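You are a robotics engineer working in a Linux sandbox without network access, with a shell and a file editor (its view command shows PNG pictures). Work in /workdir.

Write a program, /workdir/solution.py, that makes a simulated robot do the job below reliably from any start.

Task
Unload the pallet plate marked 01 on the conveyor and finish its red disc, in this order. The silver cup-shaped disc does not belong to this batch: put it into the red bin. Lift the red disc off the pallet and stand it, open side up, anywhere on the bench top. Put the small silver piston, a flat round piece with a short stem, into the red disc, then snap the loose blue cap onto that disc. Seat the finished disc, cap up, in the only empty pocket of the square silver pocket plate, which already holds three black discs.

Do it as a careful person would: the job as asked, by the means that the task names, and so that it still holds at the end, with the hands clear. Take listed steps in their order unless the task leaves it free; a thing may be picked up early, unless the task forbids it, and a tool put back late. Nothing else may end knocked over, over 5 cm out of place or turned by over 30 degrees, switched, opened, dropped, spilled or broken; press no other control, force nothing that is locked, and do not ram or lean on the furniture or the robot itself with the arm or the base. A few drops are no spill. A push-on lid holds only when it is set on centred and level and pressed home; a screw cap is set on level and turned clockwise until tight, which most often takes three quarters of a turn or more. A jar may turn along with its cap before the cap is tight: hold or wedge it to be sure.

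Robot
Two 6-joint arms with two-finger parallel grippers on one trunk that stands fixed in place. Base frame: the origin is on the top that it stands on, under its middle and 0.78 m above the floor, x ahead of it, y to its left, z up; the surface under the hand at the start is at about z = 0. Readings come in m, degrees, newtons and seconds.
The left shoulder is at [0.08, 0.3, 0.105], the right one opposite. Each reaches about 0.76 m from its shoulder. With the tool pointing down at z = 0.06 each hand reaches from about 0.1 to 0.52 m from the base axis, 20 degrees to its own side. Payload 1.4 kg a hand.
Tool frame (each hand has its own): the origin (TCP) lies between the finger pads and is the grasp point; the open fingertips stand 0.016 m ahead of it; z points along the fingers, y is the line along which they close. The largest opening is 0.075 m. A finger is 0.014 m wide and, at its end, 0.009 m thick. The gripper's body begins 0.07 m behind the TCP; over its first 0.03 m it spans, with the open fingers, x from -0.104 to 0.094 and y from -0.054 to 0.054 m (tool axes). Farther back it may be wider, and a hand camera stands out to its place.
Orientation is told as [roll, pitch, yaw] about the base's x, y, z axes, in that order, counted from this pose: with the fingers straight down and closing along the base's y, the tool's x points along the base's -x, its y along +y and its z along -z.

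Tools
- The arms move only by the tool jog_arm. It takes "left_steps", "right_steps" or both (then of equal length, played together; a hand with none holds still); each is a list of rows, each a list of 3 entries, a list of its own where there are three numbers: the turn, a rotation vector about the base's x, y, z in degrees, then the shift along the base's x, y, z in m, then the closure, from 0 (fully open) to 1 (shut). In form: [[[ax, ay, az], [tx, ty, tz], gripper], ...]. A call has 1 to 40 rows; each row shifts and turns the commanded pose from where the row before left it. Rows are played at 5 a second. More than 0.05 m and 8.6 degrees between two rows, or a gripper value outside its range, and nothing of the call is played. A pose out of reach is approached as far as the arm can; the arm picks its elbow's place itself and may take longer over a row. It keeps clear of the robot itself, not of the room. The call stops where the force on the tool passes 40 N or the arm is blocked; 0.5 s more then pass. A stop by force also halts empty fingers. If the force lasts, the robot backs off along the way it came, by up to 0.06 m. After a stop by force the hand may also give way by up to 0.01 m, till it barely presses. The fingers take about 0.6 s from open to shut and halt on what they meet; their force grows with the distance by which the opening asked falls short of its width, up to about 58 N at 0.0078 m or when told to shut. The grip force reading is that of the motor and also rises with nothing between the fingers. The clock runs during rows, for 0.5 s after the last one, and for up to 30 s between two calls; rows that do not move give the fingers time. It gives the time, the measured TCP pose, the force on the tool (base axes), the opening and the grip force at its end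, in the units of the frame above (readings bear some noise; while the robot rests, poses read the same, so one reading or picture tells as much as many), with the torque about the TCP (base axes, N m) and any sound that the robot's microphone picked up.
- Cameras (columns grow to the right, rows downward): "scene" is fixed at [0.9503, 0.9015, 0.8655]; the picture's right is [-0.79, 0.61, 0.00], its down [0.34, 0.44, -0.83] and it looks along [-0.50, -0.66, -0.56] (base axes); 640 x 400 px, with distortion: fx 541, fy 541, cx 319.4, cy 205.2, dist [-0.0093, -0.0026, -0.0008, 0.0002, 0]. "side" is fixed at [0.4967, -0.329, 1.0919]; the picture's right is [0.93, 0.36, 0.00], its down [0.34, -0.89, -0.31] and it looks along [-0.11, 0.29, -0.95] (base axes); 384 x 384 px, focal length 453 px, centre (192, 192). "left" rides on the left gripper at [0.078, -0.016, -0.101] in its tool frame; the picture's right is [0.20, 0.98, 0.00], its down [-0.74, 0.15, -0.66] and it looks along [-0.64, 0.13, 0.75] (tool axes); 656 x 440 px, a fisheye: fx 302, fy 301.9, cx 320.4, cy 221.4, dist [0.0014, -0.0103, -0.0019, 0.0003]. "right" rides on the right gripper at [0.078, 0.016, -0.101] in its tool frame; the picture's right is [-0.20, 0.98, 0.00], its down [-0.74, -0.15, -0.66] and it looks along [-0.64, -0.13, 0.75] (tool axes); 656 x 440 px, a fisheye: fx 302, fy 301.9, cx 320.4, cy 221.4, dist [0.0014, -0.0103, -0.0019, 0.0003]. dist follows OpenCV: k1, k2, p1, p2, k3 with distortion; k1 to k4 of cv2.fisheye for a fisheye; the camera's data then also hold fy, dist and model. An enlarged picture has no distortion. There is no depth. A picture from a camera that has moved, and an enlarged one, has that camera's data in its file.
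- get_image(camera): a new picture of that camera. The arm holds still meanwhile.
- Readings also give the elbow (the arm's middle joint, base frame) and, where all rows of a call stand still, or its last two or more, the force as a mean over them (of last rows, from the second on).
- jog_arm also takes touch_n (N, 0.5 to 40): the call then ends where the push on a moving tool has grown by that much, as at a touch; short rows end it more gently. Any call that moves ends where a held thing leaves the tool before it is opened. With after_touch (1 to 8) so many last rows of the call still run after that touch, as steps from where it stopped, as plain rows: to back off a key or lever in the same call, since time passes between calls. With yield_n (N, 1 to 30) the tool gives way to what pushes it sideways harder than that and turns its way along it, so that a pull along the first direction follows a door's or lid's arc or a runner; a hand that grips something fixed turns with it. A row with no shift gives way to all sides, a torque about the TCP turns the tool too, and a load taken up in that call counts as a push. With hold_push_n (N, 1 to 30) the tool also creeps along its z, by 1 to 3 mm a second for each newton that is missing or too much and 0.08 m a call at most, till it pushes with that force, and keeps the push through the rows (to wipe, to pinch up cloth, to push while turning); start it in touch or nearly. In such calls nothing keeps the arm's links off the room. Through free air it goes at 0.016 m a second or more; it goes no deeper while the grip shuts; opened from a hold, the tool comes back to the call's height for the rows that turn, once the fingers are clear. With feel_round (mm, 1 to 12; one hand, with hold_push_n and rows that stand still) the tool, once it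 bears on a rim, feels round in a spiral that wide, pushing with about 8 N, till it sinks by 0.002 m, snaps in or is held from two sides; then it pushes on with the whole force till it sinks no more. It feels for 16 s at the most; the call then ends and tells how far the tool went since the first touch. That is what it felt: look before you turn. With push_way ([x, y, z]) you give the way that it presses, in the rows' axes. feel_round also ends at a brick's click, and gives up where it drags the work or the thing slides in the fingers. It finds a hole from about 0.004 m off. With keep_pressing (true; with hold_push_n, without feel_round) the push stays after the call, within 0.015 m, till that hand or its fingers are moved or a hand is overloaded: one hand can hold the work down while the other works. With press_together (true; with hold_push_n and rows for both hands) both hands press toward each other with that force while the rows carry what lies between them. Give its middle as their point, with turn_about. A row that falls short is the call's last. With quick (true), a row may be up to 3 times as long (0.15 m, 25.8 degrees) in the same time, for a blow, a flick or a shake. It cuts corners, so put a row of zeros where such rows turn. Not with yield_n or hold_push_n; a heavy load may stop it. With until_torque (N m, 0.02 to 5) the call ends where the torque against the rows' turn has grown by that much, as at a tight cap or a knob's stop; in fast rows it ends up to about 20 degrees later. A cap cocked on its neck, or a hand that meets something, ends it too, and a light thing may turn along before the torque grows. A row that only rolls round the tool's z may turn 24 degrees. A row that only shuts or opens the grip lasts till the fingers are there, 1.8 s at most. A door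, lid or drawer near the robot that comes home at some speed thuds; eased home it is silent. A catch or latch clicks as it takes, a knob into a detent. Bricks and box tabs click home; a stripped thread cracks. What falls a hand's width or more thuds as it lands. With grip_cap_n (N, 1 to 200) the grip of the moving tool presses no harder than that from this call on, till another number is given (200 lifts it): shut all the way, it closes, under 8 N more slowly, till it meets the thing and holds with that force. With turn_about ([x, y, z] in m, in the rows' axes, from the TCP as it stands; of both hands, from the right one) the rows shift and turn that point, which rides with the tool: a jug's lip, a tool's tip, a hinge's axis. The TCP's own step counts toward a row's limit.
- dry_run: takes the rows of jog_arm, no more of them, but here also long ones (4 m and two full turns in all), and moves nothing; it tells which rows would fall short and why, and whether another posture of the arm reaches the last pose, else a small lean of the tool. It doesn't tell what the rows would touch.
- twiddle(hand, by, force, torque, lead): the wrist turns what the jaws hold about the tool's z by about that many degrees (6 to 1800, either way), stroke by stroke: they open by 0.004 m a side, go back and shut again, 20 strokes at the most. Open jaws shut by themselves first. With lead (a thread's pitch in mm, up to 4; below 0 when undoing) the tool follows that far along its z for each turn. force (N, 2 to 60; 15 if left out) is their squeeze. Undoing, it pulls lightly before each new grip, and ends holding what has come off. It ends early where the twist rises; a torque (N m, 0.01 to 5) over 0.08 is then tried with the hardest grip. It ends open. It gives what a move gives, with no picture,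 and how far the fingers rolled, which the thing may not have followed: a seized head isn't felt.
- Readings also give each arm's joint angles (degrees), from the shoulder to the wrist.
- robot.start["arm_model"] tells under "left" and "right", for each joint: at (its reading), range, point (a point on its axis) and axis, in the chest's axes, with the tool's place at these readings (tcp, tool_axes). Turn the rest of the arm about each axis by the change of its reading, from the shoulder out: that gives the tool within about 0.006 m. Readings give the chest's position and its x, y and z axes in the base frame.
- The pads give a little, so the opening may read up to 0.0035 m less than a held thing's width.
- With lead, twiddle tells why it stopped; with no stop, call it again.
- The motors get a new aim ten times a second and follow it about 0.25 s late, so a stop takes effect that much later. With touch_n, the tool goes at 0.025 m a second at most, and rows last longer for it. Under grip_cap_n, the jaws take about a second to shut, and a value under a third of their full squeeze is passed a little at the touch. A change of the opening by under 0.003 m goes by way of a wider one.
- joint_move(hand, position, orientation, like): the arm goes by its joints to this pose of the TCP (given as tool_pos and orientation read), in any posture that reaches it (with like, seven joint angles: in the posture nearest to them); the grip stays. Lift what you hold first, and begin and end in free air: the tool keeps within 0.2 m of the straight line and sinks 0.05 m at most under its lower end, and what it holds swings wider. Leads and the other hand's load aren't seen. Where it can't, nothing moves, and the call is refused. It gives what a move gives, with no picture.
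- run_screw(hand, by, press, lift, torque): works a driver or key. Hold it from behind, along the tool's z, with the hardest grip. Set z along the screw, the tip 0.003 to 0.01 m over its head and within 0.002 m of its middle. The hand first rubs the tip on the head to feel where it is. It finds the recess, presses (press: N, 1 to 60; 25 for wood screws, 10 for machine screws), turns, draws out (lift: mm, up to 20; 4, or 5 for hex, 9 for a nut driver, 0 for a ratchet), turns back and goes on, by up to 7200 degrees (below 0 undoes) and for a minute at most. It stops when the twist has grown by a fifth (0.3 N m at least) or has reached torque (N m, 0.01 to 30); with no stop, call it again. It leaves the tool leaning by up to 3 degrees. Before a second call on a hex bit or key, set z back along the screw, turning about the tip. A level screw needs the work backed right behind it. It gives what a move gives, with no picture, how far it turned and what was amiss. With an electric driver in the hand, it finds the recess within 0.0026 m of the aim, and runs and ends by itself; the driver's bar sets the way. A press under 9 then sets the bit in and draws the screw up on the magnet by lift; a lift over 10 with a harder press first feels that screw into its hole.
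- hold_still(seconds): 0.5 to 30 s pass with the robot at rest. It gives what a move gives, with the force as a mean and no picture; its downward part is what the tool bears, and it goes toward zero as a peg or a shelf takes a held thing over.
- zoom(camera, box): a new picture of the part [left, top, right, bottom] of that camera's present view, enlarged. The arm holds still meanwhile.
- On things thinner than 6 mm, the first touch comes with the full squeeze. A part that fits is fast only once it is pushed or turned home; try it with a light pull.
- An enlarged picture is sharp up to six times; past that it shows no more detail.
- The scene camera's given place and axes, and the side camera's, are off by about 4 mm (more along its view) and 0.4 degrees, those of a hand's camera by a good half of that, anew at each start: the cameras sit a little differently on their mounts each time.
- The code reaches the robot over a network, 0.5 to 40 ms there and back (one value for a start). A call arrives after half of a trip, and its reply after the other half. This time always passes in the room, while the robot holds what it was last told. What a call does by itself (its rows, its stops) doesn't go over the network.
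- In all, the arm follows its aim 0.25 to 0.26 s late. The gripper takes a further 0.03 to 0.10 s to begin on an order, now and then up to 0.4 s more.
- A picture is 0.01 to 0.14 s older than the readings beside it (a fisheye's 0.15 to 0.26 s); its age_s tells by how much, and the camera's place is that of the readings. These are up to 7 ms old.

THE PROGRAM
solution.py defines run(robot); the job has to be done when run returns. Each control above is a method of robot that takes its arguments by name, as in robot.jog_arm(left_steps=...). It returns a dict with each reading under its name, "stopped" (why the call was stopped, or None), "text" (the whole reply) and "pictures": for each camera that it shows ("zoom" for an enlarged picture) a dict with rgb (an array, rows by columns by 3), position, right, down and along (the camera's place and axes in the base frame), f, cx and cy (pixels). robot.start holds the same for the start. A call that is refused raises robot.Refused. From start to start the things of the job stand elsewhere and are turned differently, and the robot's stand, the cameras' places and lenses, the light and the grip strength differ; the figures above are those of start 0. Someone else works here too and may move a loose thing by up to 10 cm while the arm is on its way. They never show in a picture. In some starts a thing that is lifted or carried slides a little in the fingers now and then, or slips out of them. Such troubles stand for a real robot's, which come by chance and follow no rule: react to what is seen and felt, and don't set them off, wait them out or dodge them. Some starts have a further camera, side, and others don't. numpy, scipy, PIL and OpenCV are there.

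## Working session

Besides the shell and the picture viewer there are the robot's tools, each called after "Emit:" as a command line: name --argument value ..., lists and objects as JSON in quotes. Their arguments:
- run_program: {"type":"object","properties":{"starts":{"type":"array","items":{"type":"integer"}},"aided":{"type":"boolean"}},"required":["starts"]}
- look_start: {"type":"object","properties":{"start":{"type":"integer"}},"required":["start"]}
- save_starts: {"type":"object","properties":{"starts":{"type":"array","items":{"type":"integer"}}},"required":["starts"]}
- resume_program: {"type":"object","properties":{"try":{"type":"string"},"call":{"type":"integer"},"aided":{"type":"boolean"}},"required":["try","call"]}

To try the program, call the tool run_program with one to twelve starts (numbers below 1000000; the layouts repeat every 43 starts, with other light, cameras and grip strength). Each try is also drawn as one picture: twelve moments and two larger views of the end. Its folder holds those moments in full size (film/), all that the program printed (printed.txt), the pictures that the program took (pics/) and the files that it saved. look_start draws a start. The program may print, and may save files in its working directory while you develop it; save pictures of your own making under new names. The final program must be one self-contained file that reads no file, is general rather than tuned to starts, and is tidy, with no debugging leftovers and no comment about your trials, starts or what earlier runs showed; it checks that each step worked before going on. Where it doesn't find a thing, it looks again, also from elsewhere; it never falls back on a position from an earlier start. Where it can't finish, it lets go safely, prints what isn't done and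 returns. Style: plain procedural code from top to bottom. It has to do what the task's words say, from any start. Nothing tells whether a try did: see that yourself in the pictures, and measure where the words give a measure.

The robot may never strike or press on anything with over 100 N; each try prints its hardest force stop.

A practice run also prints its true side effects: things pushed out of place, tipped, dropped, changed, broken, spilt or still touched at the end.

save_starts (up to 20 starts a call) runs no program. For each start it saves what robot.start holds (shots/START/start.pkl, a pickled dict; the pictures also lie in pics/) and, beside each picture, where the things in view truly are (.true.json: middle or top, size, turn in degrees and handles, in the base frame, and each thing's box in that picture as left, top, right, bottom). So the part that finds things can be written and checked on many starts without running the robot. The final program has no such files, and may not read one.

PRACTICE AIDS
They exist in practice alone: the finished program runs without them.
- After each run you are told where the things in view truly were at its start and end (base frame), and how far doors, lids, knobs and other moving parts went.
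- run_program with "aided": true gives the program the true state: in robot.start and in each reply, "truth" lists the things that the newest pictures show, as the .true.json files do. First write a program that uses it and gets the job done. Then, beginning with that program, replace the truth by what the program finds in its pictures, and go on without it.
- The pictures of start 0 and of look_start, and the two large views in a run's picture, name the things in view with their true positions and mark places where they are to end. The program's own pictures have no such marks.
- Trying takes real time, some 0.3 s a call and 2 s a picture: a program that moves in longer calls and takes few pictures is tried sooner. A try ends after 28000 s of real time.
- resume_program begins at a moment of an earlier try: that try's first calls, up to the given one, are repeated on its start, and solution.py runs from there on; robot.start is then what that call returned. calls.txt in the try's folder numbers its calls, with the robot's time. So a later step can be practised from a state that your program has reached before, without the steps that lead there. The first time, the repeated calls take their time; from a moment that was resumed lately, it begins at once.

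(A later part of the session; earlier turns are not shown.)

```bash
cd /workdir; cat src/p2_*.py
```

```text
# ---------------------------------------------------------------- pictures

def project(view, points):
    """Pixels at which a view shows these places."""
    x, y, z = np.moveaxis((points - view.eye) @ view.axes, -1, 0)
    if view.fisheye is None:
        scale = 1 / np.maximum(z, 1e-3)
    else:
        radius = np.hypot(x, y) + 1e-12
        angle = np.arctan2(radius, z)
        scale = angle * np.polyval(view.fisheye, angle * angle) / radius
    return np.stack([x * scale, y * scale], -1) * view.focal + view.centre


def rays(view, pixels):
    """Directions in which a wide view's pixels look."""
    flat = (pixels - view.centre) / view.focal
    radius = np.linalg.norm(flat, axis=-1, keepdims=True)
    angle = radius
    for _ in range(3):
        angle = radius / np.polyval(view.fisheye, angle * angle)
    return np.concatenate([unit(flat) * np.sin(angle), np.cos(angle)], -1) @ view.axes.T


def look_up(image, pixels):
    """The image's values at the nearest pixels; those outside get the border's."""
    index = np.clip(np.rint(pixels).astype(int), 0, [image.shape[1] - 1, image.shape[0] - 1])
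    return image[index[..., 1], index[..., 0]]


def channels(rgb, blur):
    """Brightness, redness and blueness on a log scale, so that steps do not depend on the light."""
    log = np.log(cv2.GaussianBlur(rgb.astype(np.float32), (0, 0), blur) + 12)
    return np.dstack([log.mean(2), log[..., 0] - log[..., 1], log[..., 2] - log[..., 1]])


def slopes_of(rgb, blur):
    image = channels(rgb, blur)
    return np.stack([cv2.Sobel(image, -1, 1, 0), cv2.Sobel(image, -1, 0, 1)], 2) / 4


def hide(view, points):
    """Mark what lies behind the hull of these places as not to be used."""
    hull = cv2.convexHull(np.clip(project(view, points), -3000, 3000).astype(np.int32))
    cv2.fillConvexPoly(view.usable, hull, 0)


def drum(foot, axis, radius, low, high):
    """Points on the two rims of a cylinder, whose sizes are in mm."""
    first, second = across(axis)
    angles = np.linspace(0, 2 * np.pi, 24)[:, None]
    ring = radius * (np.cos(angles) * first + np.sin(angles) * second)
    return foot + MM * np.vstack([ring + low * axis, ring + high * axis])


def hide_held(job, view):
    held, shape = job.held, SHAPES[job.held.name]
    foot, axis = view.tool_pos + view.tool_axes @ held.foot, view.tool_axes @ held.axis
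    hide(view, drum(foot, axis, shape.radius + 1, 0, 8 if held.name == "piston" else shape.height))


def redness(view, foot, radii, heights, angles):
    """How red a view shows places round an upright axis: radii and heights in mm, angles from the far side."""
    beyond = bearing(foot - view.eye)
    points = [foot + MM * (r * heading(beyond + angle) + z * UP) for r in radii for z in heights for angle in angles]
    return np.median(look_up(channels(view.rgb, 1.5)[..., 1], project(view, np.array(points))))


def shows_base(view, foot, axis, height):
    """Whether the end of a disc that its axis points to is its base: a plain face, with no bore and no blue cap."""
    image = channels(view.rgb, 1.5)
    inner, rim, edge = (look_up(image, project(view, drum(foot, axis, radius, level, level)))
                        for radius, level in ((13.5, height), (17, height), (20, height - 2)))
    return np.percentile(np.abs(inner - rim).max(1), 70) < 0.15 and np.percentile(edge[:, 2] - edge[:, 1], 75) < 0.2


def shows_empty(view, floor):
    """Whether a pocket's floor looks like the plate round it."""
    image = channels(view.rgb, 1.5)
    inner, outer = (project(view, drum(floor, UP, radius, level, level)) for radius, level in ((10, 3), (26, 7)))
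    inner, outer = (np.median(look_up(image, pixels[np.argsort(look_up(view.usable, pixels), kind="stable")[-20:]]), 0)
                    for pixels in (inner, outer))
    say('   empty', (inner - outer).astype(float).round(2).tolist())
    return inner[0] - outer[0] > -0.8 and np.abs(inner - outer)[1:].max() < 0.3


def camera_pose(picture):
    axes = Rotation.from_matrix(np.array([picture["right"], picture["down"], picture["along"]]).T)
    return np.array(picture["position"]), axes.as_matrix()


def place_view(job, view):
    """Set a view's camera and hand to where they were, by the latest joint offsets."""
    view.eye, view.axes = corrected(job, view.hand, view.joints, *view.read)
    mount_pos, mount_axes = job.mount[view.hand]
    view.tool_axes = view.axes @ mount_axes.T
    view.tool_pos = view.eye - view.tool_axes @ mount_pos
    view.eye = view.eye + view.tool_axes @ job.camera_shift[view.hand]
    return view


def align_camera(job, view):
    """Refine where a camera sits on its hand by where it sees the dark outline of the shut fingers."""
    levels, halves = np.array(FINGER_OUTLINE).T
    edges = [([0, side * np.interp(z, levels, halves), z], [0, side, 0]) for z in range(-20, 23, 2) for side in (1, -1)]
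    edges += [([0, y, levels[-1]], [0, 0, 2]) for y in np.linspace(-1, 1, 9)]
    points, outward = MM * np.array(edges).transpose(1, 0, 2)
    points = points + [0, 0.0012 * OUTWARD[view.hand], 0] + job.camera_shift[view.hand] - CAMERA_SHIFTS[:, None]
    brightness = channels(view.rgb, 1.0)[..., 0]
    outer, inner = (cv2.remap(brightness, project(view, view.tool_pos + (points + step * outward) @ view.tool_axes.T).astype(np.float32),
                              None, cv2.INTER_LINEAR) for step in (0.4, -0.4))
    job.shift_votes[view.hand] += (outer - inner).clip(0, 1).mean(1) / (outer - inner).clip(0, 1).mean(1).max()
    job.camera_shift[view.hand] = CAMERA_SHIFTS[job.shift_votes[view.hand].argmax()]
    place_view(job, view)


def make_view(job, hand, picture):
    view = SimpleNamespace(
        hand=hand, rgb=picture["rgb"], joints=joint_angles(job, hand), read=camera_pose(picture),
        focal=np.array([picture["f"], picture.get("fy", picture["f"])]), centre=np.array([picture["cx"], picture["cy"]]),
        fisheye=np.r_[1, picture["dist"]][::-1] if picture.get("model") == "fisheye" else None)
    place_view(job, view)
    view.usable = np.pad(np.ones(np.subtract(view.rgb.shape[:2], 6), np.uint8), 3)
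    if view.fisheye is not None:
        rows, columns = np.indices(view.usable.shape)
        view.usable[np.hypot(columns - view.centre[0], rows - view.centre[1]) > LENS_ANGLE * view.focal[0]] = 0
    half = opening(job, hand) / MM / 2
    for side in (1, -1):
        for pair in zip(FINGER_COVER, FINGER_COVER[1:]):
            corners = [[x, side * (half + y), z] for z, front, back, thick in pair for x in (front, back) for y in (-1, thick)]
            hide(view, view.tool_pos + MM * np.array(corners) @ view.tool_axes.T)
    hide(view, view.tool_pos + MM * np.array([[x, y, -68] for x in (-106, 0) for y in range(-50, 51, 20)]) @ view.tool_axes.T)
    return view


def wide_view(job, hand):
    view = make_view(job, hand, job.robot.get_image(camera=hand)["pictures"][hand])
    if opening(job, hand) < 0.001:
        align_camera(job, view)
    if job.held and job.held.hand == hand:
        hide_held(job, view)
    view.slopes = slopes_of(view.rgb, 1.1)
    view.bare = bare_bench(view)
    view.colour = channels(view.rgb, 1.0)
    view.colour -= np.median(view.colour[(view.bare if view.bare.any() else view.usable) > 0], 0)
    for earlier in job.views:
        earlier.rgb = earlier.slopes = earlier.colour = None
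    job.views.append(view)
    return view


def close_view(job, hand, middle, radius):
    """An enlarged picture of the ball of this radius round middle; None where the camera does not see it."""
    lens = job.lens[hand]
    pos, axes = pose(job, hand)
    lens.eye, lens.axes = pos + axes @ job.mount[hand][0], axes @ job.mount[hand][1]
    pixel, size = project(lens, middle), np.array(lens.rgb.shape[1::-1])
    if not look_up(np.pad(np.ones(size[::-1] - 8), 4), pixel):
        return None
    half = np.clip(radius * lens.focal[0] / np.linalg.norm(middle - lens.eye), 45, 150)
    pixel = np.clip(pixel, half, size - half)
    box = [int(edge) for edge in np.r_[pixel - half, pixel + half]]
    return make_view(job, hand, job.robot.zoom(camera=hand, box=box)["pictures"]["zoom"])


def bare_bench(view):
    """Which pixels of a wide view show empty bench: those of large smooth patches."""
    edges = np.linalg.norm(view.slopes, axis=(2, 3)) > 0.05
    count, specks, stats, _ = cv2.connectedComponentsWithStats(edges.astype(np.uint8))
    edges &= (stats[:, cv2.CC_STAT_AREA] > 25)[specks]
    smooth = cv2.erode((~edges & (view.usable > 0)).astype(np.uint8), np.ones((5, 5)))
    count, patches = cv2.connectedComponents(smooth, connectivity=4)
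    near = CELLS[apart(CELLS, view.eye) < 2 * view.eye[2]]
    areas = np.bincount(look_up(patches, project(view, near)), minlength=count) * CELL ** 2
    areas[0] = 0
    return cv2.dilate((areas >= max(1e-3, min(0.03, areas.max())))[patches].astype(np.uint8), np.ones((7, 7))) & view.usable


# ------------------------------------------------------------ round things

def round_shape(radius, height, level, arcs, sides=()):
    """Edge points of a turned part, in mm from the middle of its foot, which stands at level (m).

    An arc is (radius, height, from, to, rounding, step), its angles counted from the side that
    faces the camera; a side is (radius, from, to, step). step is how the picture's channels
    change across that edge, going outward.
    """
    rows = [(r, z, np.radians(angle), 0, rounding, *step) for r, z, first, last, rounding, step in arcs
            for angle in np.linspace(first, last, max(4, int((last - first) * r / 80)))]
    rows += [(r, z, 0, side, 0, *step) for r, low, high, step in sides
             for side in (1, -1) for z in np.arange(low, high, 1.5)]
    return SimpleNamespace(radius=radius, height=height, level=level, edges=np.array(rows))


def plain_cylinder(height):
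    return round_shape(20, height, 0, [(19, 1, -80, 80, 1, ANY), (19, height - 1, 100, 260, 1, ANY), (19.6, height - 0.4, -70, 70, 0, ANY)],
                       [(19.95, 3, height - 2, ANY)])


ANY, RED, BLUE, DARK, LIGHT = (0, 0, 0), (0, -1, 0), (0, 0.7, -0.7), (1, 0, 0), (-1, 0, 0)
RED_FOOT, RED_WALL = (19, 1, -80, 80, 1, RED), (19.95, 3, 23, RED)
CAP_TOP = [(19, 28, 100, 260, 1, BLUE), (19.95, 25.1, -70, 70, 0, BLUE)]
RED_TOP = [(19, 24, 100, 260, 1, RED), (16, 24, -70, 70, -1, DARK)]
SILVER_TOP = [(19, 24, 95, 265, 1, ANY), (16, 24, -70, 70, -1, ANY)]
SHAPES = {
    "red disc": round_shape(20, 25, 0, [RED_FOOT] + RED_TOP, [RED_WALL]),
    "red disc on the pallet": round_shape(20, 25, PALLET_SEAT, RED_TOP, [(19.95, 7, 23, RED)]),
    "finished disc": round_shape(20, 29, 0, [RED_FOOT] + CAP_TOP, [RED_WALL]),
    "seated disc": round_shape(20, 29, POCKET_FLOOR, CAP_TOP, [(19.95, 10, 23, RED)]),
    "covered disc": round_shape(20, 29, 0, [RED_FOOT], [(19.95, 3, 20, RED)]),
    "silver disc": plain_cylinder(25),
    "tipped silver disc": plain_cylinder(25),
    "tipped red disc": plain_cylinder(25),
    "tipped finished disc": plain_cylinder(29),
    "silver disc on the pallet": round_shape(20, 25, PALLET_SEAT, SILVER_TOP + [(22, 4, -80, 80, 0, ANY)], [(19.95, 7, 23, ANY)]),
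    "cap": round_shape(20, 8, 0, [(19.95, 4.2, -80, 80, 0, BLUE), (19, 7, 100, 260, 1, BLUE)]),
    "piston": round_shape(15, 16, 0, [(13.75, 3.1, -90, 90, 1, DARK), (14.45, 3.8, -70, 70, 0, LIGHT),
                                      (13.45, 5.1, 110, 250, 1, ANY)], [(3.7, 8, 15, ANY)]),
    "piston from above": round_shape(15, 16, 0, [(13.45, 5.1, -180, 176, 1, ANY), (3.2, 15.5, -180, 150, 0.5, ANY)]),
    "pocket": round_shape(22, 7, POCKET_FLOOR, [(21.5, 6, -180, 176, 0, ANY)]),
}


def outline(view, edges, foot, axis):
    """Pixels of a shape's edge points, and their outward normals, for one foot or for many."""
    radius, height, angle, side, rounding = edges[:, :5].T[..., None]
    foot = foot[..., None, :]
    toward = view.eye - foot - ((view.eye - foot) @ axis)[..., None] * axis
    angle = angle + side * np.arccos(np.minimum(1, MM * radius / np.linalg.norm(toward, axis=-1, keepdims=True)))
    toward = unit(toward)
    sideways = np.cross(axis, toward)
    cos, sin = np.cos(angle), np.sin(angle)
    points = foot + MM * (height * axis + radius * (cos * toward + sin * sideways))
    tangents = np.where(side, side * axis, cos * sideways - sin * toward)
    points += MM * rounding * unit(np.cross(tangents, view.eye - points))
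    pixels = project(view, points)
    return pixels, unit(project(view, points + 1e-4 * tangents) - pixels)[..., ::-1] * [-1, 1]


def response(steps, wanted):
    """How strongly steps in the channels go the way that is wanted; any way counts where none is."""
    return np.where(wanted.any(-1), (steps * wanted).sum(-1), np.linalg.norm(steps, axis=-1))


def scan(view, slopes, edges, feet, axis):
    """How well a shape's outline lies on the picture's edges, for each of many places."""
    scores = []
    for some in np.array_split(feet, len(feet) // 2000 + 1):
        pixels, normals = outline(view, edges, some, axis)
        slope, normals = look_up(slopes, pixels), normals[..., None]
        over = response(slope[..., 0, :] * normals[..., 0, :] + slope[..., 1, :] * normals[..., 1, :], edges[:, 5:])
        along = np.linalg.norm(slope[..., 0, :] * normals[..., 1, :] - slope[..., 1, :] * normals[..., 0, :], axis=-1)
        worth = over / (np.abs(over) + 0.05) - 0.6 * along / (along + 0.05)
        scores.append((worth * look_up(view.usable, pixels)).mean(1))
    return np.concatenate(scores)


def rough_foot(view, shape, guess, axis, reach, depth):
    """The place near guess at which the shape's outline best meets the picture's edges."""
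    sight = guess + MM * shape.edges[0, 1] * axis - view.eye
    scale = pixels_per_mm(view, guess)
    step = max(0.7, reach / 20)
    offsets = np.arange(-reach, reach + step, step)
    offsets = np.array([(a, b) for a in offsets for b in offsets if np.hypot(a, b) <= reach]) @ across(unit(sight)) * MM
    feet = np.vstack([guess + (sight + offsets) * stretch - sight for stretch in np.arange(1 - depth, 1.001 + depth, 0.03)])
    slopes = slopes_of(view.rgb, max(0.9, 0.8 * step * scale)) * max(1, 0.9 * step * scale)
    return feet[scan(view, slopes, shape.edges[::2], feet, axis).argmax()]


def pixels_per_mm(view, place):
    spans = project(view, place + MM * np.array(across(unit(place - view.eye)))) - project(view, place)
    return np.sqrt(abs(np.linalg.det(spans)))


def locate(view, name, guess, axis=UP, reach=12, depth=0.06, give=4.0):
    """Fit a shape to an enlarged view, starting within reach (mm) of guess and about give degrees of axis.

    It returns the foot, the axis, and as fit the share of the outline that lies on edges.
    """
    shape = SHAPES[name]
    guess = rough_foot(view, shape, guess, axis, reach, depth)
    scale = pixels_per_mm(view, guess)
    image, leans = channels(view.rgb, max(0.6, 0.12 * scale)), np.radians(across(axis))
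    state = np.r_[guess / MM, 0, 0]
    step = max(0.25, 0.05 * scale)
    width = max(2, round(0.2 * scale / step))

    def draw(state):
        return outline(view, shape.edges, state[:3] * MM, unit(axis + state[3:] @ leans))

    for span in (1.5, 1.0, 0.7, 0.5):
        pixels, normals = draw(state)
        count = int(max(span * scale, 1.5) / step) + width
        offsets = np.arange(-count, count + 1) * step
        lines = pixels[:, None] + offsets[:, None] * normals[:, None]
        profiles = np.mean([cv2.remap(image, (lines + aside * scale * normals[:, None, ::-1] * [1, -1]).astype(np.float32),
                                      None, cv2.INTER_LINEAR) for aside in (-0.3, 0, 0.3)], 0)
        steps = response(profiles[:, 2 * width:] - profiles[:, :-2 * width], shape.edges[:, None, 5:])
        best, strength, shown = steps.argmax(1), steps.max(1), look_up(view.usable, pixels) > 0
        good = shown & (best > 0) & (best < steps.shape[1] - 1) & (strength > 0.03)
        if good.sum() < 12:
            return SimpleNamespace(foot=guess, axis=axis, fit=0.0)
        found = pixels + offsets[best + width, None] * normals
        weights = np.sqrt(strength[good] / (strength[good] + 0.05))
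        solution = least_squares(
            lambda x: np.r_[((draw(x)[0] - found) * normals).sum(1)[good] * weights / scale, 0.3 * x[3:] / give],
            state, loss="soft_l1" if span > 1.2 else "cauchy", f_scale=span / 3, x_scale=[1, 1, 1, give, give], max_nfev=15)
        state = solution.x
    close = np.abs(solution.fun[:-2] / weights) < max(0.3, 0.6 / scale)
    return SimpleNamespace(foot=state[:3] * MM, axis=unit(axis + state[3:] @ leans),
                           fit=close.sum() / max(shown.sum(), 0.6 * len(shown)))


def calibrate(job, view, sighting, height, axis_noise):
    """Refine the arm's joint offsets by a thing known to stand upright at this height, and move the sighting along."""
    hand = view.hand
    seen_foot, seen_axis = (sighting.foot - view.eye) @ view.axes, sighting.axis @ view.axes
    points, hinges = forward(job, hand, view.joints + job.offset[hand])[2:]
    slopes = np.radians(np.vstack([np.cross(hinges, UP).T[:2], np.cross(hinges, sighting.foot - points).T[2:]]))
    doubt = job.doubt[hand] + np.diag((0.15 * OFFSET_SPREAD) ** 2)
    noise = np.diag([np.radians(axis_noise), np.radians(axis_noise), 0.006 * np.linalg.norm(seen_foot)]) ** 2
    gain = doubt @ slopes.T @ np.linalg.inv(slopes @ doubt @ slopes.T + noise)
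    job.offset[hand][TURNING_JOINTS] -= gain @ np.r_[sighting.axis[:2], sighting.foot[2] - height]
    job.doubt[hand] = doubt - gain @ slopes @ doubt
    job.calibrations[hand] += 1
    for earlier in job.views + [view]:
        place_view(job, earlier)
    sighting.foot, sighting.axis = view.eye + view.axes @ seen_foot, view.axes @ seen_axis
```

```bash
cd /workdir; cat src/p3_*.py src/p4_*.py
```

```text
# ------------------------------------------- first sightings in a wide view

def ring(radius, count=24):
    return radius * np.array([heading(yaw) for yaw in np.arange(count) * 360 / count])


def on_level(view, wanted, height, reach=0.6):
    """Where every other one of the wanted pixels meets the level at this height."""
    looks = rays(view, 2 * np.argwhere((wanted & (view.usable > 0))[::2, ::2])[:, ::-1])
    drop = view.eye[2] - height
    looks = looks[looks[:, 2] < -abs(drop) / reach]
    return view.eye - looks * drop / looks[:, 2:]


def peaks(places, scores, least):
    """The best few places that lie apart, each after its score."""
    found, scores = [], scores.copy()
    while len(found) < 3 and len(scores) and scores.max() > least:
        found.append((scores.max(), places[scores.argmax()]))
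        scores[apart(places, found[-1][1]) < 0.04] = -1
    return found


def coloured_places(view, wanted, shape, height):
    """Feet of the coloured patches whose size puts them near this height."""
    count, patches, stats, middles = cv2.connectedComponentsWithStats((wanted & (view.usable > 0)).astype(np.uint8))
    found = []
    for (_, _, wide, tall, area), middle in zip(stats[1:], middles[1:]):
        look = rays(view, middle)
        if area < 120 or area < 0.45 * wide * tall or look[2] > -0.1:
            continue
        angle = np.arccos(look @ view.axes[:, 2])
        face = np.pi * shape.radius ** 2 * -look[2] + 1.6 * shape.radius * shape.height * np.hypot(*look[:2])
        distance = MM * view.focal[0] * np.sqrt(face / (area * np.sinc(angle / np.pi)))
        foot = view.eye + distance * look - MM * shape.height / 2 * UP
        if abs(foot[2] - height) < 0.02 + 0.08 * distance and distance < 0.65:
            found.append((1 - abs(foot[2] - height) / 0.05, foot))
        elif height == 0 and 0.7 < (view.eye[2] - foot[2]) / view.eye[2] < 1.45 and view.eye[2] < -0.55 * look[2]:
            found.append((0.0, (view.eye - look * (view.eye[2] - MM * shape.height / 2) / look[2]) * FLAT))
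    return found


def grey_places(view, radius, height):
    """Feet of small round things without colour that stand mostly clear on the bench."""
    middles = on_level(view, (view.bare == 0) & (np.abs(view.colour[..., 1:]).max(2) < 0.25), MM * height)
    clear = look_up(view.bare, project(view, middles[:, None] + ring(MM * (1.2 * radius + 9)))).mean(1)
    filled = 1 - look_up(view.bare, project(view, middles[:, None] + ring(MM * 0.6 * radius, 8))).mean(1)
    shades = look_up(view.colour, project(view, middles[:, None] + ring(MM * 0.7 * radius, 8)))
    likely = (clear > 0.35) & (filled > 0.7) & (np.median(shades[..., 0], 1) > -0.8) & (np.abs(shades[..., 1:]).max((1, 2)) < 0.35)
    rim = round_shape(radius, 0, 0, [(radius, 0, -180, 172, 0, ANY)]).edges[::2]
    scores = scan(view, view.slopes, rim, middles[likely], UP) + 0.3 * clear[likely]
    return peaks(middles[likely] * FLAT, scores, 0.5)


def pocket_places(view):
    """Floors of the round pockets that make a square with three dark discs."""
    dark = cv2.blur(((view.colour[..., 0] < -0.9) | (view.colour[..., 2] - view.colour[..., 1] > 0.7)).astype(np.float32), (11, 11))
    rims = on_level(view, (dark < 0.3) & (np.abs(view.colour[..., 1]) < 0.25)
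                    & (ndimage.minimum_filter(view.bare, 45) == 0), PLATE_TOP)
    beside = look_up(dark, project(view, rims[:, None] + ring(POCKET_PITCH) + 0.012 * UP))
    opposite = look_up(dark, project(view, rims[:, None] + ring(POCKET_PITCH * 2 ** 0.5) + 0.012 * UP))
    square = np.minimum(opposite, np.minimum(np.roll(beside, 3, 1), np.roll(beside, -3, 1))).max(1)
    likely = (square > 0.4) & (beside.mean(1) < 0.45)
    floors = rims[likely] * FLAT + POCKET_FLOOR * UP
    return peaks(floors, scan(view, view.slopes, SHAPES["pocket"].edges[::4], floors, UP) + 0.2 * square[likely], 0.5)


def bin_places(view):
    """Middles of the bin's floor that make its silhouette cover a brick-red patch."""
    brick = (view.colour[..., 1] > 0.3) & (np.abs(view.colour[..., 2] + 0.14) < 0.17) & (view.usable > 0)
    count, patches, stats, middles = cv2.connectedComponentsWithStats(
        cv2.morphologyEx(brick.astype(np.uint8), cv2.MORPH_CLOSE, np.ones((5, 5))))
    corners = np.array([[x, y, z] for x, z in BIN_PROFILE for y in (-BIN_HALF_WIDTH, 0, BIN_HALF_WIDTH)])
    usable, found = view.usable[::2, ::2] > 0, []
    for label in np.flatnonzero(stats[1:, cv2.CC_STAT_AREA] > 900) + 1:
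        look, patch = rays(view, middles[label]), patches[::2, ::2] == label
        if look[2] > -0.3:
            continue

        def misfit(state):
            hull = project(view, state * FLAT + corners @ rotation(UP * state[2] * 10).T) / 2
            cover = np.zeros(patch.shape, np.uint8)
            cv2.fillConvexPoly(cover, cv2.convexHull(np.clip(8 * hull, -9999, 9999).astype(np.int32)), 1, shift=3)
            cover = (cover > 0) & usable
            return -(cover & patch).sum() / (cover | patch).sum()

        start = (view.eye - look * (view.eye[2] - 0.025) / look[2]) * FLAT
        starts = [start + UP * yaw / 10 for yaw in np.arange(6) * np.pi / 3]
        best = min((minimize(misfit, state, method="Nelder-Mead", options=dict(
            initial_simplex=state + 0.025 * np.eye(4)[:, 1:], xatol=1e-3, fatol=5e-3)) for state in starts), key=lambda fit: fit.fun)
        if best.fun < -0.6:
            found.append((-best.fun, best.x * FLAT))
    return found


def silver_places(view, red):
    """Feet of grey cups that stand one seat's pitch from the red disc on its pallet."""
    feet = red + np.vstack([ring(SEAT_PITCH + more, 400) for more in (-0.002, 0, 0.002)])
    return peaks(feet, scan(view, view.slopes, SHAPES["silver disc on the pallet"].edges, feet, UP), 0.1)


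def places(job, view, name):
    """Where a wide view seems to show the thing, as (score, foot), the likeliest first."""
    shape = SHAPES.get(name)
    if name == "bin":
        found = bin_places(view)
    elif name == "pocket":
        found = pocket_places(view)
    elif name == "piston":
        found = grey_places(view, 14.5, 3)
    elif name == "silver disc":
        found = grey_places(view, 22, 12)
    elif name == "silver disc on the pallet":
        found = silver_places(view, job.places["red disc on the pallet"])
    elif name == "cap":
        found = coloured_places(view, view.colour[..., 2] - view.colour[..., 1] > 0.3, shape, 0)
    else:
        wanted = (view.colour[..., 1] > 0.5) & (view.colour[..., 2] > 0.03)
        if name in ("covered disc", "finished disc"):
            blue = cv2.dilate((view.colour[..., 2] - view.colour[..., 1] > 0.3).astype(np.uint8), np.ones((3, 3))) > 0
            wanted = ndimage.binary_propagation(wanted, mask=wanted | blue)
        found = coloured_places(view, wanted, shape, shape.level)
    return sorted(found, key=lambda entry: -entry[0])


# ---------------------------------------------------------------- planning

def hand_points(width):
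    """Points on the outside of a hand that is open this wide, in its tool frame; those of the fingers come first."""
    half = width / MM / 2
    points = [(x, side * (half + y), z) for z, front, thick in FINGER_CUTS for side in (1, -1)
              for x, y in ((7, thick), (7, 0), ((front + 7) / 2, thick), (front, 4))]
    points += [(x, side * (max(wide, half + 31) if wide > 50 else wide), z) for x, z, wide in BODY_CUTS for side in (-1, 0, 1)]
    return MM * np.array(points)


def room_map(job, cleared=()):
    """For each cell of the bench, its distance from what is not known to be bare; cleared lists (place, radius) to leave out."""
    bare = np.zeros(CELLS.shape[:2], bool)
    for view in job.views:
        pixels, slant = project(view, CELLS), apart(CELLS, view.eye) / view.eye[2]
        bare[(look_up(view.usable, pixels) > 0) & (slant < 1)] = False
        bare |= (look_up(view.bare, pixels) > 0) & (slant < 2.2)
    for place, radius in cleared:
        bare |= apart(CELLS, place) < radius
    return CELL * (ndimage.distance_transform_edt(bare) - ndimage.distance_transform_edt(~bare))


def room_at(room, points):
    return look_up(room, (points - CELLS[0, 0])[..., 1::-1] / CELL)


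def headroom(job, points):
    """Least distance of these points from the conveyor, the pallet, the arms' columns and the mast."""
    least = apart(points, STILL).min() - 0.05
    for hand in HANDS:
        least = min(least, np.maximum(apart(points, arm_base(job, hand)) - 0.04, points[:, 2] - 0.15).min())
    if job.pallet:
        local = (points - job.pallet.origin) @ job.pallet.axes
        for low, high in CONVEYOR_BOXES:
            beyond = np.maximum(low - local, local - high)
            least = min(least, (np.linalg.norm(beyond.clip(0), axis=1) + beyond.max(1).clip(None, 0)).min())
    return least


def tcp_over(foot, axes, tips):
    """The TCP that puts the grip point on the upright through foot, the lowest fingertip corner so high over it."""
    lowest = 0.016 * axes[2, 2] - 0.007 * abs(axes[2, 0])
    return foot - axes @ GRIP_POINT * FLAT + (tips - lowest) * UP


def facing(axes):
    """The level direction in which a hand faces."""
    return unit(np.cross(axes[:, 1], UP))


def tilt_of(axes):
    return np.degrees(np.arcsin(axes[:, 2] @ facing(axes)))


def hover_over(foot, axes):
    """Where a hand waits, and from where its camera sees the place well, before it goes in."""
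    if foot[2] > HOVER:
        return tcp_over(foot, axes, 0.045) - 0.06 * facing(axes)
    back = 0.002 * max(0, tilt_of(axes) - 25)
    return tcp_over(foot, axes, 0) * FLAT - back * facing(axes) + HOVER * UP


def risk(job, room, foot, axes, grip):
    """How near a hand that holds a thing at foot, or its line of sight, comes to anything else: 0 when well clear, 1 at a touch."""
    def nearness(distance):
        return max(0, 1 - distance / 0.015) ** 2

    def clearance(points, clutter):
        return np.maximum(room_at(room, points), points[:, 2] - clutter).min()

    outside = hand_points(grip.opening) @ axes.T
    pos, hover = tcp_over(foot, axes, grip.tips), hover_over(foot, axes)
    if foot[2] > HOVER:
        return nearness(headroom(job, hover + outside))
    points = pos + outside
    sight_line = np.linspace(foot, pos + 0.03 * UP + axes @ (job.mount["left"][0] * [1, 0, 1]), 12)[2:8]
    # Only the fingers' flat backs may pass close by the control box and its buttons.
    ahead = foot * FLAT + 0.04 * UP + [0.042 * heading(bearing(facing(axes)) + turn) for turn in range(-75, 76, 30)]
    return (nearness(clearance(points, LOW_CLUTTER)) + 0.1 * nearness(clearance(points, TALL_CLUTTER))
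            + nearness(points[8 * len(FINGER_CUTS):, 2].min())
            + nearness(headroom(job, np.vstack([points, points + 0.02 * UP, points + 0.04 * UP, hover + outside, ahead])))
            + min(1, nearness(clearance(sight_line, LOW_CLUTTER / 2))) / 2 + min(2, nearness(headroom(job, sight_line))))


def reachable(job, hand, foot, axes, grip):
    return all(inverse(job, hand, pos, axes)[1] > 2 for pos in (tcp_over(foot, axes, grip.tips + 0.02), hover_over(foot, axes)))


def stances(job, room, hand, foot, tilt, grip, seating=False):
    """The ways in which a hand can face a place, as (cost, axes); to seat a part there, it must also be able to tip it and draw it back."""
    straight, reach, options = bearing(foot - arm_base(job, hand)), apart(foot, arm_base(job, hand)), []
    for twist in range(-105, 106, 15):
        level, tipped = (tool_axes(straight + twist, tilt + more) for more in (0, grip.tipping * seating))
        poses = [(foot - back * facing(level), axes) for back in (0, grip.draw) for axes in (level, tipped)] if seating else [(foot, level)]
        if all(reachable(job, hand, place, axes, grip) for place, axes in poses):
            options.append((risk(job, room, foot, tipped, grip) + 0.003 * abs(twist) + max(0.2 * reach, 8 * (0.19 - reach)), tipped))
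    return options


def shun(job, hand, foot, axes, cost=1):
    """Note a stance that has failed, so that it and those like it cost more from now on."""
    job.shunned.append((hand, foot, axes, cost))


def cheapest(job, hand, foot, options):
    """The best of these stances, as (cost, axes), given those that have failed at this place before."""
    failed = [(axes, more) for who, place, axes, more in job.shunned if who == hand and apart(place, foot) < 0.02]
    return min(((cost + sum(more * np.exp(-(np.linalg.norm(axes - other) / 0.4) ** 2) for other, more in failed), axes)
                for cost, axes in options), key=lambda option: option[0])


def within_reach(job, hand, foot, axes, grip):
    """Ask the robot whether the hand gets to a place without meeting a joint's end or the robot itself."""
    make_way(job, hand)
    hover = hover_over(foot, axes), axes
    rows = route_rows(job, hand, *hover, 0.12) + swing_rows(job, hand, tcp_over(foot, axes, grip.tips), axes, 0.12, hover)
    steps = [[np.degrees(turn).tolist(), by.tolist(), 0.0] for turn, by in rows]
    return "fall short" not in job.robot.dry_run(**{hand + "_steps": steps})["text"]


def choose(job, hands, stops, grip, tilts=ALL_TILTS, favourite=None):
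    """The hand, and its axes at each (foot, radius) of stops, that takes a thing at the first and tips it in at the next at the least risk."""
    room, feet = room_map(job, stops), [foot for foot, _ in stops]
    table = {(hand, tilt): [stances(job, room, hand, foot, tilt, grip, bool(i or job.held)) for i, foot in enumerate(feet)]
             for hand in hands for tilt in tilts}
    for _ in range(25):
        plans = []
        for (hand, tilt), options in table.items():
            if all(options):
                costs, axes = zip(*(cheapest(job, hand, foot, some) for foot, some in zip(feet, options)))
                plans.append(SimpleNamespace(hand=hand, tilt=tilt, axes=axes, risk=costs[0], cost=sum(costs) + 0.006 * abs(tilt - 15)))
        if not plans:
            return None
        plan = min(plans, key=lambda plan: plan.cost - 0.15 * (plan.hand == favourite))
        blocked = [(foot, axes) for foot, axes in zip(feet, plan.axes) if not within_reach(job, plan.hand, foot, axes, grip)]
        say('plan', plan.hand, plan.tilt, [round(bearing(facing(a)) - bearing(f - arm_base(job, plan.hand))) for a, (f, _) in zip(plan.axes, stops)], plan.cost, plan.risk, 'BLOCKED' if blocked else '')
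        if not blocked:
            return plan
        for foot, axes in blocked:
            shun(job, plan.hand, foot, axes, 3)
    return None


def choose_turn(job, name):
    """How to take a tipped disc so that tilting the hand, from plan.tilt to plan.end, turns it toward upright.

    Where it lies too awkwardly for that, the two are equal, and it is only moved to a better place.
    """
    foot, axis = job.places[name], job.tipped[name]
    lying, room, plans = abs(axis[2]) < 0.5, room_map(job, [(foot, CLEARED[name])]), []
    for hand in HANDS:
        straight = bearing(foot - arm_base(job, hand))
        for yaw in (bearing(axis), bearing(-axis)) if lying else straight + np.arange(-90, 91, 30):
            for tilt in range(-25, 46, 10):
                axes, way = tool_axes(yaw, tilt), np.sign(axis @ heading(yaw) if lying else 10 - tilt)
                end = np.clip(tilt + 90 * way, -25, 45)
                end = end if abs(end - tilt) >= (50 if lying else 70) else tilt
                if reachable(job, hand, foot, axes, DISC_GRIP):
                    cost = risk(job, room, foot, axes, DISC_GRIP) + 0.3 * (1 - heading(yaw) @ heading(straight)) + 2 * strain(job, hand, foot)
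                    plans.append(SimpleNamespace(hand=hand, tilt=tilt, end=end, axes=[axes], risk=cost, cost=cost - 0.01 * abs(end - tilt)))
    return next((plan for plan in sorted(plans, key=lambda plan: plan.cost)[:6]
                 if within_reach(job, plan.hand, foot, plan.axes[0], DISC_GRIP)), None)


def strain(job, hand, place):
    """How far a place is outside the ring in which a hand works well with its fingers nearly upright."""
    distance = apart(place, arm_base(job, hand))
    return np.maximum(distance - 0.4, 0.24 - distance).clip(0)


def work_spot(job, hand, tilt, partners):
    """A free place on the bench from which one hand also gets to each of partners, and how this hand faces it."""
    room = room_map(job)
    spots = CELLS[(np.abs(CELLS[..., 0] - 0.3) < 0.14) & (np.abs(CELLS[..., 1]) < 0.45)][::7]
    costs = 15 * (0.08 - room_at(room, spots)).clip(0) + 0.7 * apart(spots, [0.28, 0, 0])
    for name in partners:
        if name in job.places:
            costs += 4 * np.min([strain(job, who, spots) + strain(job, who, job.places[name]) for who in HANDS], 0)
    options = []
    for _ in range(16):
        spot, cost = spots[costs.argmin()], costs.min()
        costs[apart(spots, spot) < 0.03] = np.inf
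        if room_at(room, spot) > 0.04:
            options += [(cost + more, spot, axes) for more, axes in stances(job, room, hand, spot, tilt, DISC_GRIP)]
    return next(((spot, axes) for _, spot, axes in sorted(options, key=lambda option: option[0])[:30]
                 if within_reach(job, hand, spot, axes, DISC_GRIP)), (None, None))
```

```bash
cd /workdir; cat src/p5_*.py src/p6_*.py
```

```text
# ------------------------------------------------------------------ finding

def measure(job, hand, name, guess, reach=12, depth=0.06):
    """The foot of a thing that stands upright near guess, from an enlarged picture; None where it does not."""
    shape = SHAPES[name]
    view = close_view(job, hand, guess + MM * shape.height / 2 * UP, MM * (shape.radius + reach + 12))
    return view and measure_in(job, view, name, guess, reach, depth)


def measure_in(job, view, name, guess, reach=12, depth=0.06):
    shape = SHAPES[name]
    if job.held and job.held.hand == view.hand:
        hide_held(job, view)
    form = "piston from above" if name == "piston" and lean(unit(view.eye - guess)) < 25 else name
    flat = form in ("pocket", "piston from above")
    sighting = locate(view, form, guess, reach=reach, depth=depth, give=1 if flat else 4)
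    sight_line = sighting.foot - view.eye
    if 0.4 < sighting.fit < 0.9 and not flat:
        slope = np.clip((shape.level - sighting.foot[2]) / apart(sight_line, STILL), -0.12, 0.12)
        again = locate(view, name, sighting.foot, unit(UP + slope * unit(sight_line * FLAT)), reach=4, depth=0.03)
        sighting = max(sighting, again, key=lambda one: one.fit)
    show(view, name, sighting, guess)
    if not plausible(job, view, name, sighting):
        return None
    if flat:
        # A soft rim tells its distance poorly, so its known height counts too: the more, the steeper the view.
        look = unit(sight_line)
        sighting.foot += look * look[2] * (shape.level - sighting.foot[2]) / (look[2] ** 2 + 0.25)
    elif not propped(job, view, name, sighting):
        calibrate(job, view, sighting, shape.level, 4.0 if name in ("piston", "covered disc") else 0.7 if sighting.fit > 0.9 else 2.0)
    job.places[name], job.close = sighting.foot, view
    job.tipped.pop(name, None)
    say('     ->', sighting.foot, 'offset', job.offset[view.hand].round(1).tolist())
    return sighting.foot


def propped(job, view, name, sighting):
    """Whether a disc has come down on something low, as only a hand that has seen the bench's level can tell."""
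    return (name in ("silver disc", "red disc", "finished disc") and job.calibrations[view.hand] > 1
            and sighting.fit > 0.78 and lean(sighting.axis) < 20 and OFF_BENCH < sighting.foot[2] < 0.03)


def plausible(job, view, name, sighting):
    """Whether a fit is good, upright, at the right height, and not that of a thing with a like outline."""
    shape, sight_line = SHAPES[name], sighting.foot - view.eye
    height = view.eye[2] + sight_line @ sighting.axis - shape.level
    standing = lean(sighting.axis) < 9 and abs(height) < 0.009 + 0.035 * np.linalg.norm(sight_line)
    if sighting.fit < LEAST_FIT.get(name, 0.72) or not (standing or propped(job, view, name, sighting)):
        return False
    if name == "cap":
        return abs(height) < 0.015
    if name == "pocket":
        return shows_empty(view, sighting.foot)
    if name == "seated disc":
        low, high = (redness(view, sighting.foot, [20], [level], range(150, 211, 10)) for level in (1.5, 14))
        say('   seated', low, high, height * 1e3, lean(sighting.axis))
        return lean(sighting.axis) < 4.5 and (low < 0.6 * high or height < 0.003)
    if name == "red disc":
        return not shows_base(view, sighting.foot, sighting.axis, shape.height)
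    if name == "silver disc on the pallet":
        return abs(apart(sighting.foot, job.places["red disc on the pallet"]) - SEAT_PITCH) < 0.01
    return True


def measure_tipped(job, hand, name, guess):
    """The place under the middle of a disc that lies on its side or its open end; its axis goes into job.tipped."""
    shape = SHAPES["tipped " + name]
    view = close_view(job, hand, guess + 0.017 * UP, 0.048)
    if not view:
        return None
    fits = []
    for axis in [UP] + [heading(bearing(view.eye - guess) + turn) for turn in range(-75, 76, 30)]:
        fit = locate(view, "tipped " + name, guess + 0.017 * UP - MM * shape.height / 2 * axis, axis, reach=14, depth=0.09, give=15)
        fit.middle = fit.foot + MM * shape.height / 2 * fit.axis
        if abs(lean(fit.axis) - lean(axis)) < 8 and abs(fit.middle[2] - 0.017) < 0.016:
            fits.append(fit)
    best = max(fits, key=lambda fit: fit.fit, default=None)
    if not best or best.fit < 0.65:
        return None
    show(view, "tipped " + name, best, guess, name)
    reversed_end = shows_base(view, best.foot, best.axis, shape.height)
    say('   face', reversed_end, lean(best.axis))
    if lean(best.axis) < 45 and (not reversed_end or name == "silver disc"):
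        return measure_in(job, view, name, best.foot, reach=4, depth=0.03)
    job.tipped[name] = -best.axis if reversed_end else best.axis
    job.places[name] = best.middle * FLAT
    return job.places[name]


def confirm(job, view, name, near=None):
    """Measure what the wide view just taken seems to show, if so asked only near a place; tells whether it is the thing."""
    seen = places(job, view, name)
    if near is not None:
        seen = sorted(((score - 2 * apart(place, near), place) for score, place in seen if apart(place, near) < 0.16),
                      key=lambda entry: -entry[0])
    say('confirm', view.hand, name, near, [(round(float(s), 2), (1e3 * p).round().tolist()) for s, p in seen])
    if name == "bin":
        job.places.update((name, place) for _, place in seen[:1])
        return bool(seen)
    for place, reach in [(place, 8) for _, place in seen[:2]] + [(near, 24)] * (near is not None):
        if measure(job, view.hand, name, place, reach, depth=0.12) is not None:
            return True
        if "tipped " + name in SHAPES and not job.held and measure_tipped(job, view.hand, name, place) is not None:
            return True
    return False


def search(job, names, least=0):
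    """Sweep both hand cameras over the bench, at least so many times, until they have shown all these things."""
    for hand in HANDS:
        back_out(job, hand)
        set_opening(job, hand, 0)
    for name in names:
        job.places.pop(name, None)
    for count, (*bearings, tilt) in enumerate(SWEEPS, 1):
        play(job, {hand: route_rows(job, hand, *station(job, hand, yaw, tilt=tilt)) for hand, yaw in zip(HANDS, bearings)})
        for hand in HANDS:
            view = wide_view(job, hand)
            for name in names:
                if name not in job.places:
                    confirm(job, view, name)
        if count >= least and all(name in job.places for name in names):
            return True
    return False


def sight(job, hand, name, axes):
    """Hover over a thing's last place, take a fresh look round, and measure the thing; it is forgotten if it is not near."""
    guess = job.places.pop(name)
    if guess[2] > HOVER:
        arm = guess - arm_base(job, hand)
        travel(job, hand, *station(job, hand, bearing(arm), min(0.44, apart(arm, STILL) - 0.1), 0.29, 43))
    else:
        travel(job, hand, hover_over(guess, axes), axes)
    view = wide_view(job, hand)
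    if name == "silver disc on the pallet":
        confirm(job, view, "red disc on the pallet", job.places["red disc on the pallet"])
    found = confirm(job, view, name, guess)
    if not found:
        shun(job, hand, guess, axes)
    return found


def find(job, name, grip, hands=HANDS, onward=(), tilts=ALL_TILTS):
    """Find and measure a thing, upright, with the hand that suits it best; returns that hand's plan, or None."""
    radius, looked = CLEARED.get(name, 0.03), None
    for _ in range(12):
        if name not in job.places and not search(job, [name]):
            return None
        if name in job.tipped:
            if not turn_over(job, name):
                return None
            looked = None
            continue
        plan = choose(job, hands, [(job.places[name], radius + 0.015 * (looked is None)), *onward], grip, tilts, looked or job.busy)
        if not plan or plan.hand == looked:
            return plan
        looked = plan.hand if sight(job, plan.hand, name, plan.axes[0]) else None
    return None


def find_pallet(job):
    """Measure both discs on the pallet; they also tell where the pallet and the conveyor are in the way."""
    plan = find(job, "red disc on the pallet", DISC_GRIP)
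    if not plan or not confirm(job, job.views[-1], "silver disc on the pallet"):
        return False
    red, silver = job.places["red disc on the pallet"], job.places["silver disc on the pallet"]
    # The conveyor runs across in front of the robot; two seats this close tell its skew only to a few degrees.
    skew = bearing(red - silver) % 180 - 90
    job.pallet = SimpleNamespace(origin=(red + silver) / 2 * FLAT, axes=rotation(UP * np.radians(skew - np.clip(skew, -4, 4))))
    return True


# ----------------------------------------------------------------- handling

def holding(job):
    """Whether the thing that was taken is still between the fingers."""
    if job.held and abs(opening(job, job.held.hand) - job.held.grip.width + 0.0012) > 0.0035:
        say('LOST', job.held.name, opening(job, job.held.hand))
        job.places.pop(job.held.name, None)
        job.held = None
    return job.held is not None


def held_pose(job):
    pos, axes = pose(job, job.held.hand)
    return pos + axes @ job.held.foot, axes @ job.held.axis


def reach_round(job, plan, name, grip):
    """Take the open fingers down round a thing, measuring it again on the way; returns its foot, or None."""
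    hand, axes, foot = plan.hand, plan.axes[0], job.places[name]
    top = 0.04 if name in job.tipped else MM * SHAPES[name].height
    if foot[2] > HOVER:
        closer = measure(job, hand, name, foot, reach=6, depth=0.03)
        foot = foot if closer is None else closer
        return foot if settle(job, hand, tcp_over(foot, axes, grip.tips), axes, 0.002) else None
    if plan.risk > SOME_RISK and name not in job.tipped:
        ease(job, hand, tcp_over(foot, axes, 0.07) - 0.008 * facing(axes), axes)
        measure(job, hand, name, foot)
        foot = job.places[name]
        settle(job, hand, tcp_over(foot, axes, 0.065), axes)
    if not ease(job, hand, tcp_over(foot, axes, top + 0.014), axes):
        return None
    seen = (measure_tipped if name in job.tipped else measure)(job, hand, name, foot)
    foot = job.places[name]
    # A hand that leans far forward has to reach under something, and gains room by a grip short of a disc's middle.
    short = 0.0045 * facing(axes) * (plan.tilt > 40 and grip.feel is None)
    if seen is None and plan.risk < MOST_RISK or not settle(job, hand, tcp_over(foot - short, axes, top + 0.004), axes):
        return None
    if grip.feel is None:
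        lower(job, hand, top + 0.004 - grip.tips, force=8, step=0.004, clear=0.012)
        return foot if (pose(job, hand)[0] - tcp_over(foot, axes, grip.tips))[2] < 0.007 else None
    if lower(job, hand, top + 0.011 - grip.feel, clear=top - grip.feel):
        foot = foot * FLAT + (pose(job, hand)[0] - tcp_over(STILL, axes, grip.feel))[2] * UP
        say('touch at', foot[2] * 1e3)
        if foot[2] > 0.009:
            return None
        settle(job, hand, tcp_over(foot, axes, grip.tips), axes, 0.0006)
    return foot


def shut_on(job, hand, name, foot, grip, tilt):
    """Shut the fingers on a thing that stands at foot; they open again if it is not between them."""
    squeeze(job, hand, 0, grip_cap_n=grip.force)
    pos, axes = pose(job, hand)
    job.held = SimpleNamespace(name=name, hand=hand, grip=grip, tilt=tilt, foot=(foot - pos) @ axes * [1, 0, 1], axis=UP @ axes)
    say('gripped', name, opening(job, hand), job.held.foot)
    if abs(opening(job, hand) - grip.width + 0.0012) > 0.0035:
        job.held = None
        squeeze(job, hand, grip.opening)


def take(job, plan, name, grip):
    """Pick up a thing that was just measured, and hover with it; tells whether it is in the hand."""
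    hand, axes = plan.hand, plan.axes[0]
    hover = hover_over(job.places[name], axes)
    set_opening(job, hand, grip.opening)
    travel(job, hand, hover, axes)
    foot = reach_round(job, plan, name, grip)
    if foot is None:
        say('BUMP', name)
        shun(job, hand, job.places[name], axes)
    else:
        shut_on(job, hand, name.replace(" on the pallet", ""), foot, grip, plan.tilt)
    raise_by(job, hand, 0.015 if hover[2] > PALLET_SEAT else 0.03)
    if job.held:
        del job.places[name]
    move(job, hand, hover, axes, step=0.015)
    return holding(job)


def measure_held(job, view, least=0.75):
    """Update how the thing sits in the fingers, between which it may have slid or swung, if the view shows it clearly."""
    held, best = job.held, None
    for swing in (0, -9, 9, -18, 18):
        turn = rotation([0, np.radians(swing), 0])
        guess = view.tool_pos + view.tool_axes @ (GRIP_POINT + turn @ (held.foot - GRIP_POINT))
        sighting = locate(view, held.name, guess, view.tool_axes @ turn @ held.axis, reach=6, depth=0.03, give=3)
        if not best or sighting.fit > best.fit + 0.1:
            best = sighting
        if best.fit > 0.8:
            break
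    show(view, 'held ' + held.name, best, guess, held.name)
    if best.fit > least:
        held.foot, held.axis = (best.foot - view.tool_pos) @ view.tool_axes, best.axis @ view.tool_axes


def carry_to(job, foot, axis=UP, tolerance=0.001):
    """Bring the held thing's foot to this place, with its axis as given."""
    axes = pose(job, job.held.hand)[1]
    now = axes @ job.held.axis
    axes = rotation(unit(np.cross(now, axis)) * np.arccos(min(1, now @ axis))) @ axes
    return settle(job, job.held.hand, foot - axes @ job.held.foot, axes, tolerance)


def tipped_axis(job):
    """The held thing's axis when it is tipped to go in, its near edge low."""
    angle = np.radians(job.held.grip.tipping)
    return np.cos(angle) * UP - np.sin(angle) * facing(pose(job, job.held.hand)[1])


def line_up(job, seat, gap, tolerance, looks=3, axis=UP):
    """Bring the held thing's foot to the foot of seat plus the vector gap; tells whether seat is still there."""
    for _ in range(looks):
        if not carry_to(job, job.places[seat] + gap, axis, tolerance) and holding(job):
            say('BUMP', seat)
            shun(job, job.held.hand, job.places[seat], pose(job, job.held.hand)[1])
            return False
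        if not holding(job):
            return False
        view = close_view(job, job.held.hand, job.places[seat] + gap / 2 + 0.006 * UP, 0.032 + gap[2] / 2)
        measure_held(job, view, 0.75 if gap[2] > 0.034 else 0.85)
        if measure_in(job, view, seat, job.places[seat]) is None:
            return False
        foot, now = held_pose(job)
        say('line up', foot - job.places[seat], 'lean', lean(now))
        if apart(foot, job.places[seat] + gap) < tolerance and np.linalg.norm(now - axis) < np.radians(2):
            break
    return True


def bring(job, seat):
    """Carry the held thing to its seat, which may have been moved meanwhile, and hover over it."""
    held = job.held
    for _ in range(4):
        plan = seat in job.places or search(job, [seat])
        plan = plan and choose(job, [held.hand], [(job.places[seat] + held.grip.over * UP, CLEARED[seat] + 0.015)],
                               held.grip, [held.tilt])
        if not plan or not holding(job):
            return False
        before = job.places[seat]
        if sight(job, held.hand, seat, tool_axes(bearing(facing(plan.axes[0])), held.tilt)) and apart(job.places[seat], before) < 0.025:
            return holding(job)
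    return False


def press(job, hand, force, **options):
    """Push straight down with this force."""
    return play(job, {hand: [(STILL, STILL)] * 10}, hold_push_n=force, push_way=[0, 0, -1], **options)


def release(job, gap=0.006):
    """Open the fingers by gap a side and draw them straight up, clear of the thing."""
    hand, grip = job.held.hand, job.held.grip
    job.held = None
    squeeze(job, hand, grip.width + 2 * gap)
    raise_by(job, hand, 0.035)


def back_out(job, hand):
    """Go up from the bench to the height at which the hands travel."""
    pos, axes = pose(job, hand)
    if pos[2] < HOVER - 0.01:
        move(job, hand, hover_over(pos * FLAT, axes), axes, step=0.015)


def put_down(job, partners, level=True):
    """Set the held thing on a free place of the bench, handy for partners; tells whether it is seen standing there."""
    hand, name = job.held.hand, job.held.name
    back_out(job, hand)
    for look in (True, False):
        spot, axes = work_spot(job, hand, job.held.tilt, partners)
        say('spot', spot)
        if spot is None:
            return False
        travel(job, hand, hover_over(spot, axes), axes)
        if not holding(job):
            return False
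        if look:
            wide_view(job, hand)
    if level:
        measure_held(job, close_view(job, hand, held_pose(job)[0] + 0.01 * UP, 0.04))
    carry_to(job, spot + 0.012 * UP, tolerance=0.003)
    lower(job, hand, 0.026, clear=0.009)
    say('set down', held_pose(job)[0])
    release(job, 0.008)
    job.places[name] = spot
    standing = measure(job, hand, name, spot) is not None
    back_out(job, hand)
    return standing


def onto_bench(job, name, partners):
    """Find a disc and, unless it stands on the bench already, set it there; tells whether it does in the end."""
    plan = find(job, name, DISC_GRIP)
    if plan and job.places[name][2] < OFF_BENCH:
        return True
    return plan and take(job, plan, name, DISC_GRIP) and put_down(job, partners)


def turn_over(job, name):
    """Give a tipped disc a turn that lets it drop onto its base or its side; tells whether there was a way to try."""
    plan = choose_turn(job, name)
    if plan and sight(job, plan.hand, name, plan.axes[0]) and name in job.tipped:
        plan = choose_turn(job, name)
        say('turn', plan and (plan.hand, plan.tilt, plan.end, bearing(facing(plan.axes[0])), plan.cost))
        if plan and take(job, plan, name, DISC_GRIP):
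            held = job.held
            middle = held.foot + 0.018 * held.axis
            held.tilt, held.axis = plan.end, UP @ tool_axes(0, plan.end)
            held.foot = middle - 0.024 * held.axis
            del job.tipped[name]
            put_down(job, ["pocket"], level=False)
    return plan is not None and not job.held


def fetch(job, name, grip, seat, tilts=ALL_TILTS):
    """Pick up a thing so that it can go on to seat, by way of a free place where that is safer; tells whether it is in the hand."""
    for last in (False, True):
        plan = find(job, name, grip, onward=[(job.places[seat] + grip.over * UP, CLEARED[seat] + 0.015)], tilts=tilts)
        if plan and (last or plan.risk < SOME_RISK and plan.cost < MOST_RISK):
            return take(job, plan, name, grip)
        plan = name in job.places and find(job, name, grip)
        if not plan or not take(job, plan, name, grip) or not put_down(job, [seat]):
            return False
    return False
```

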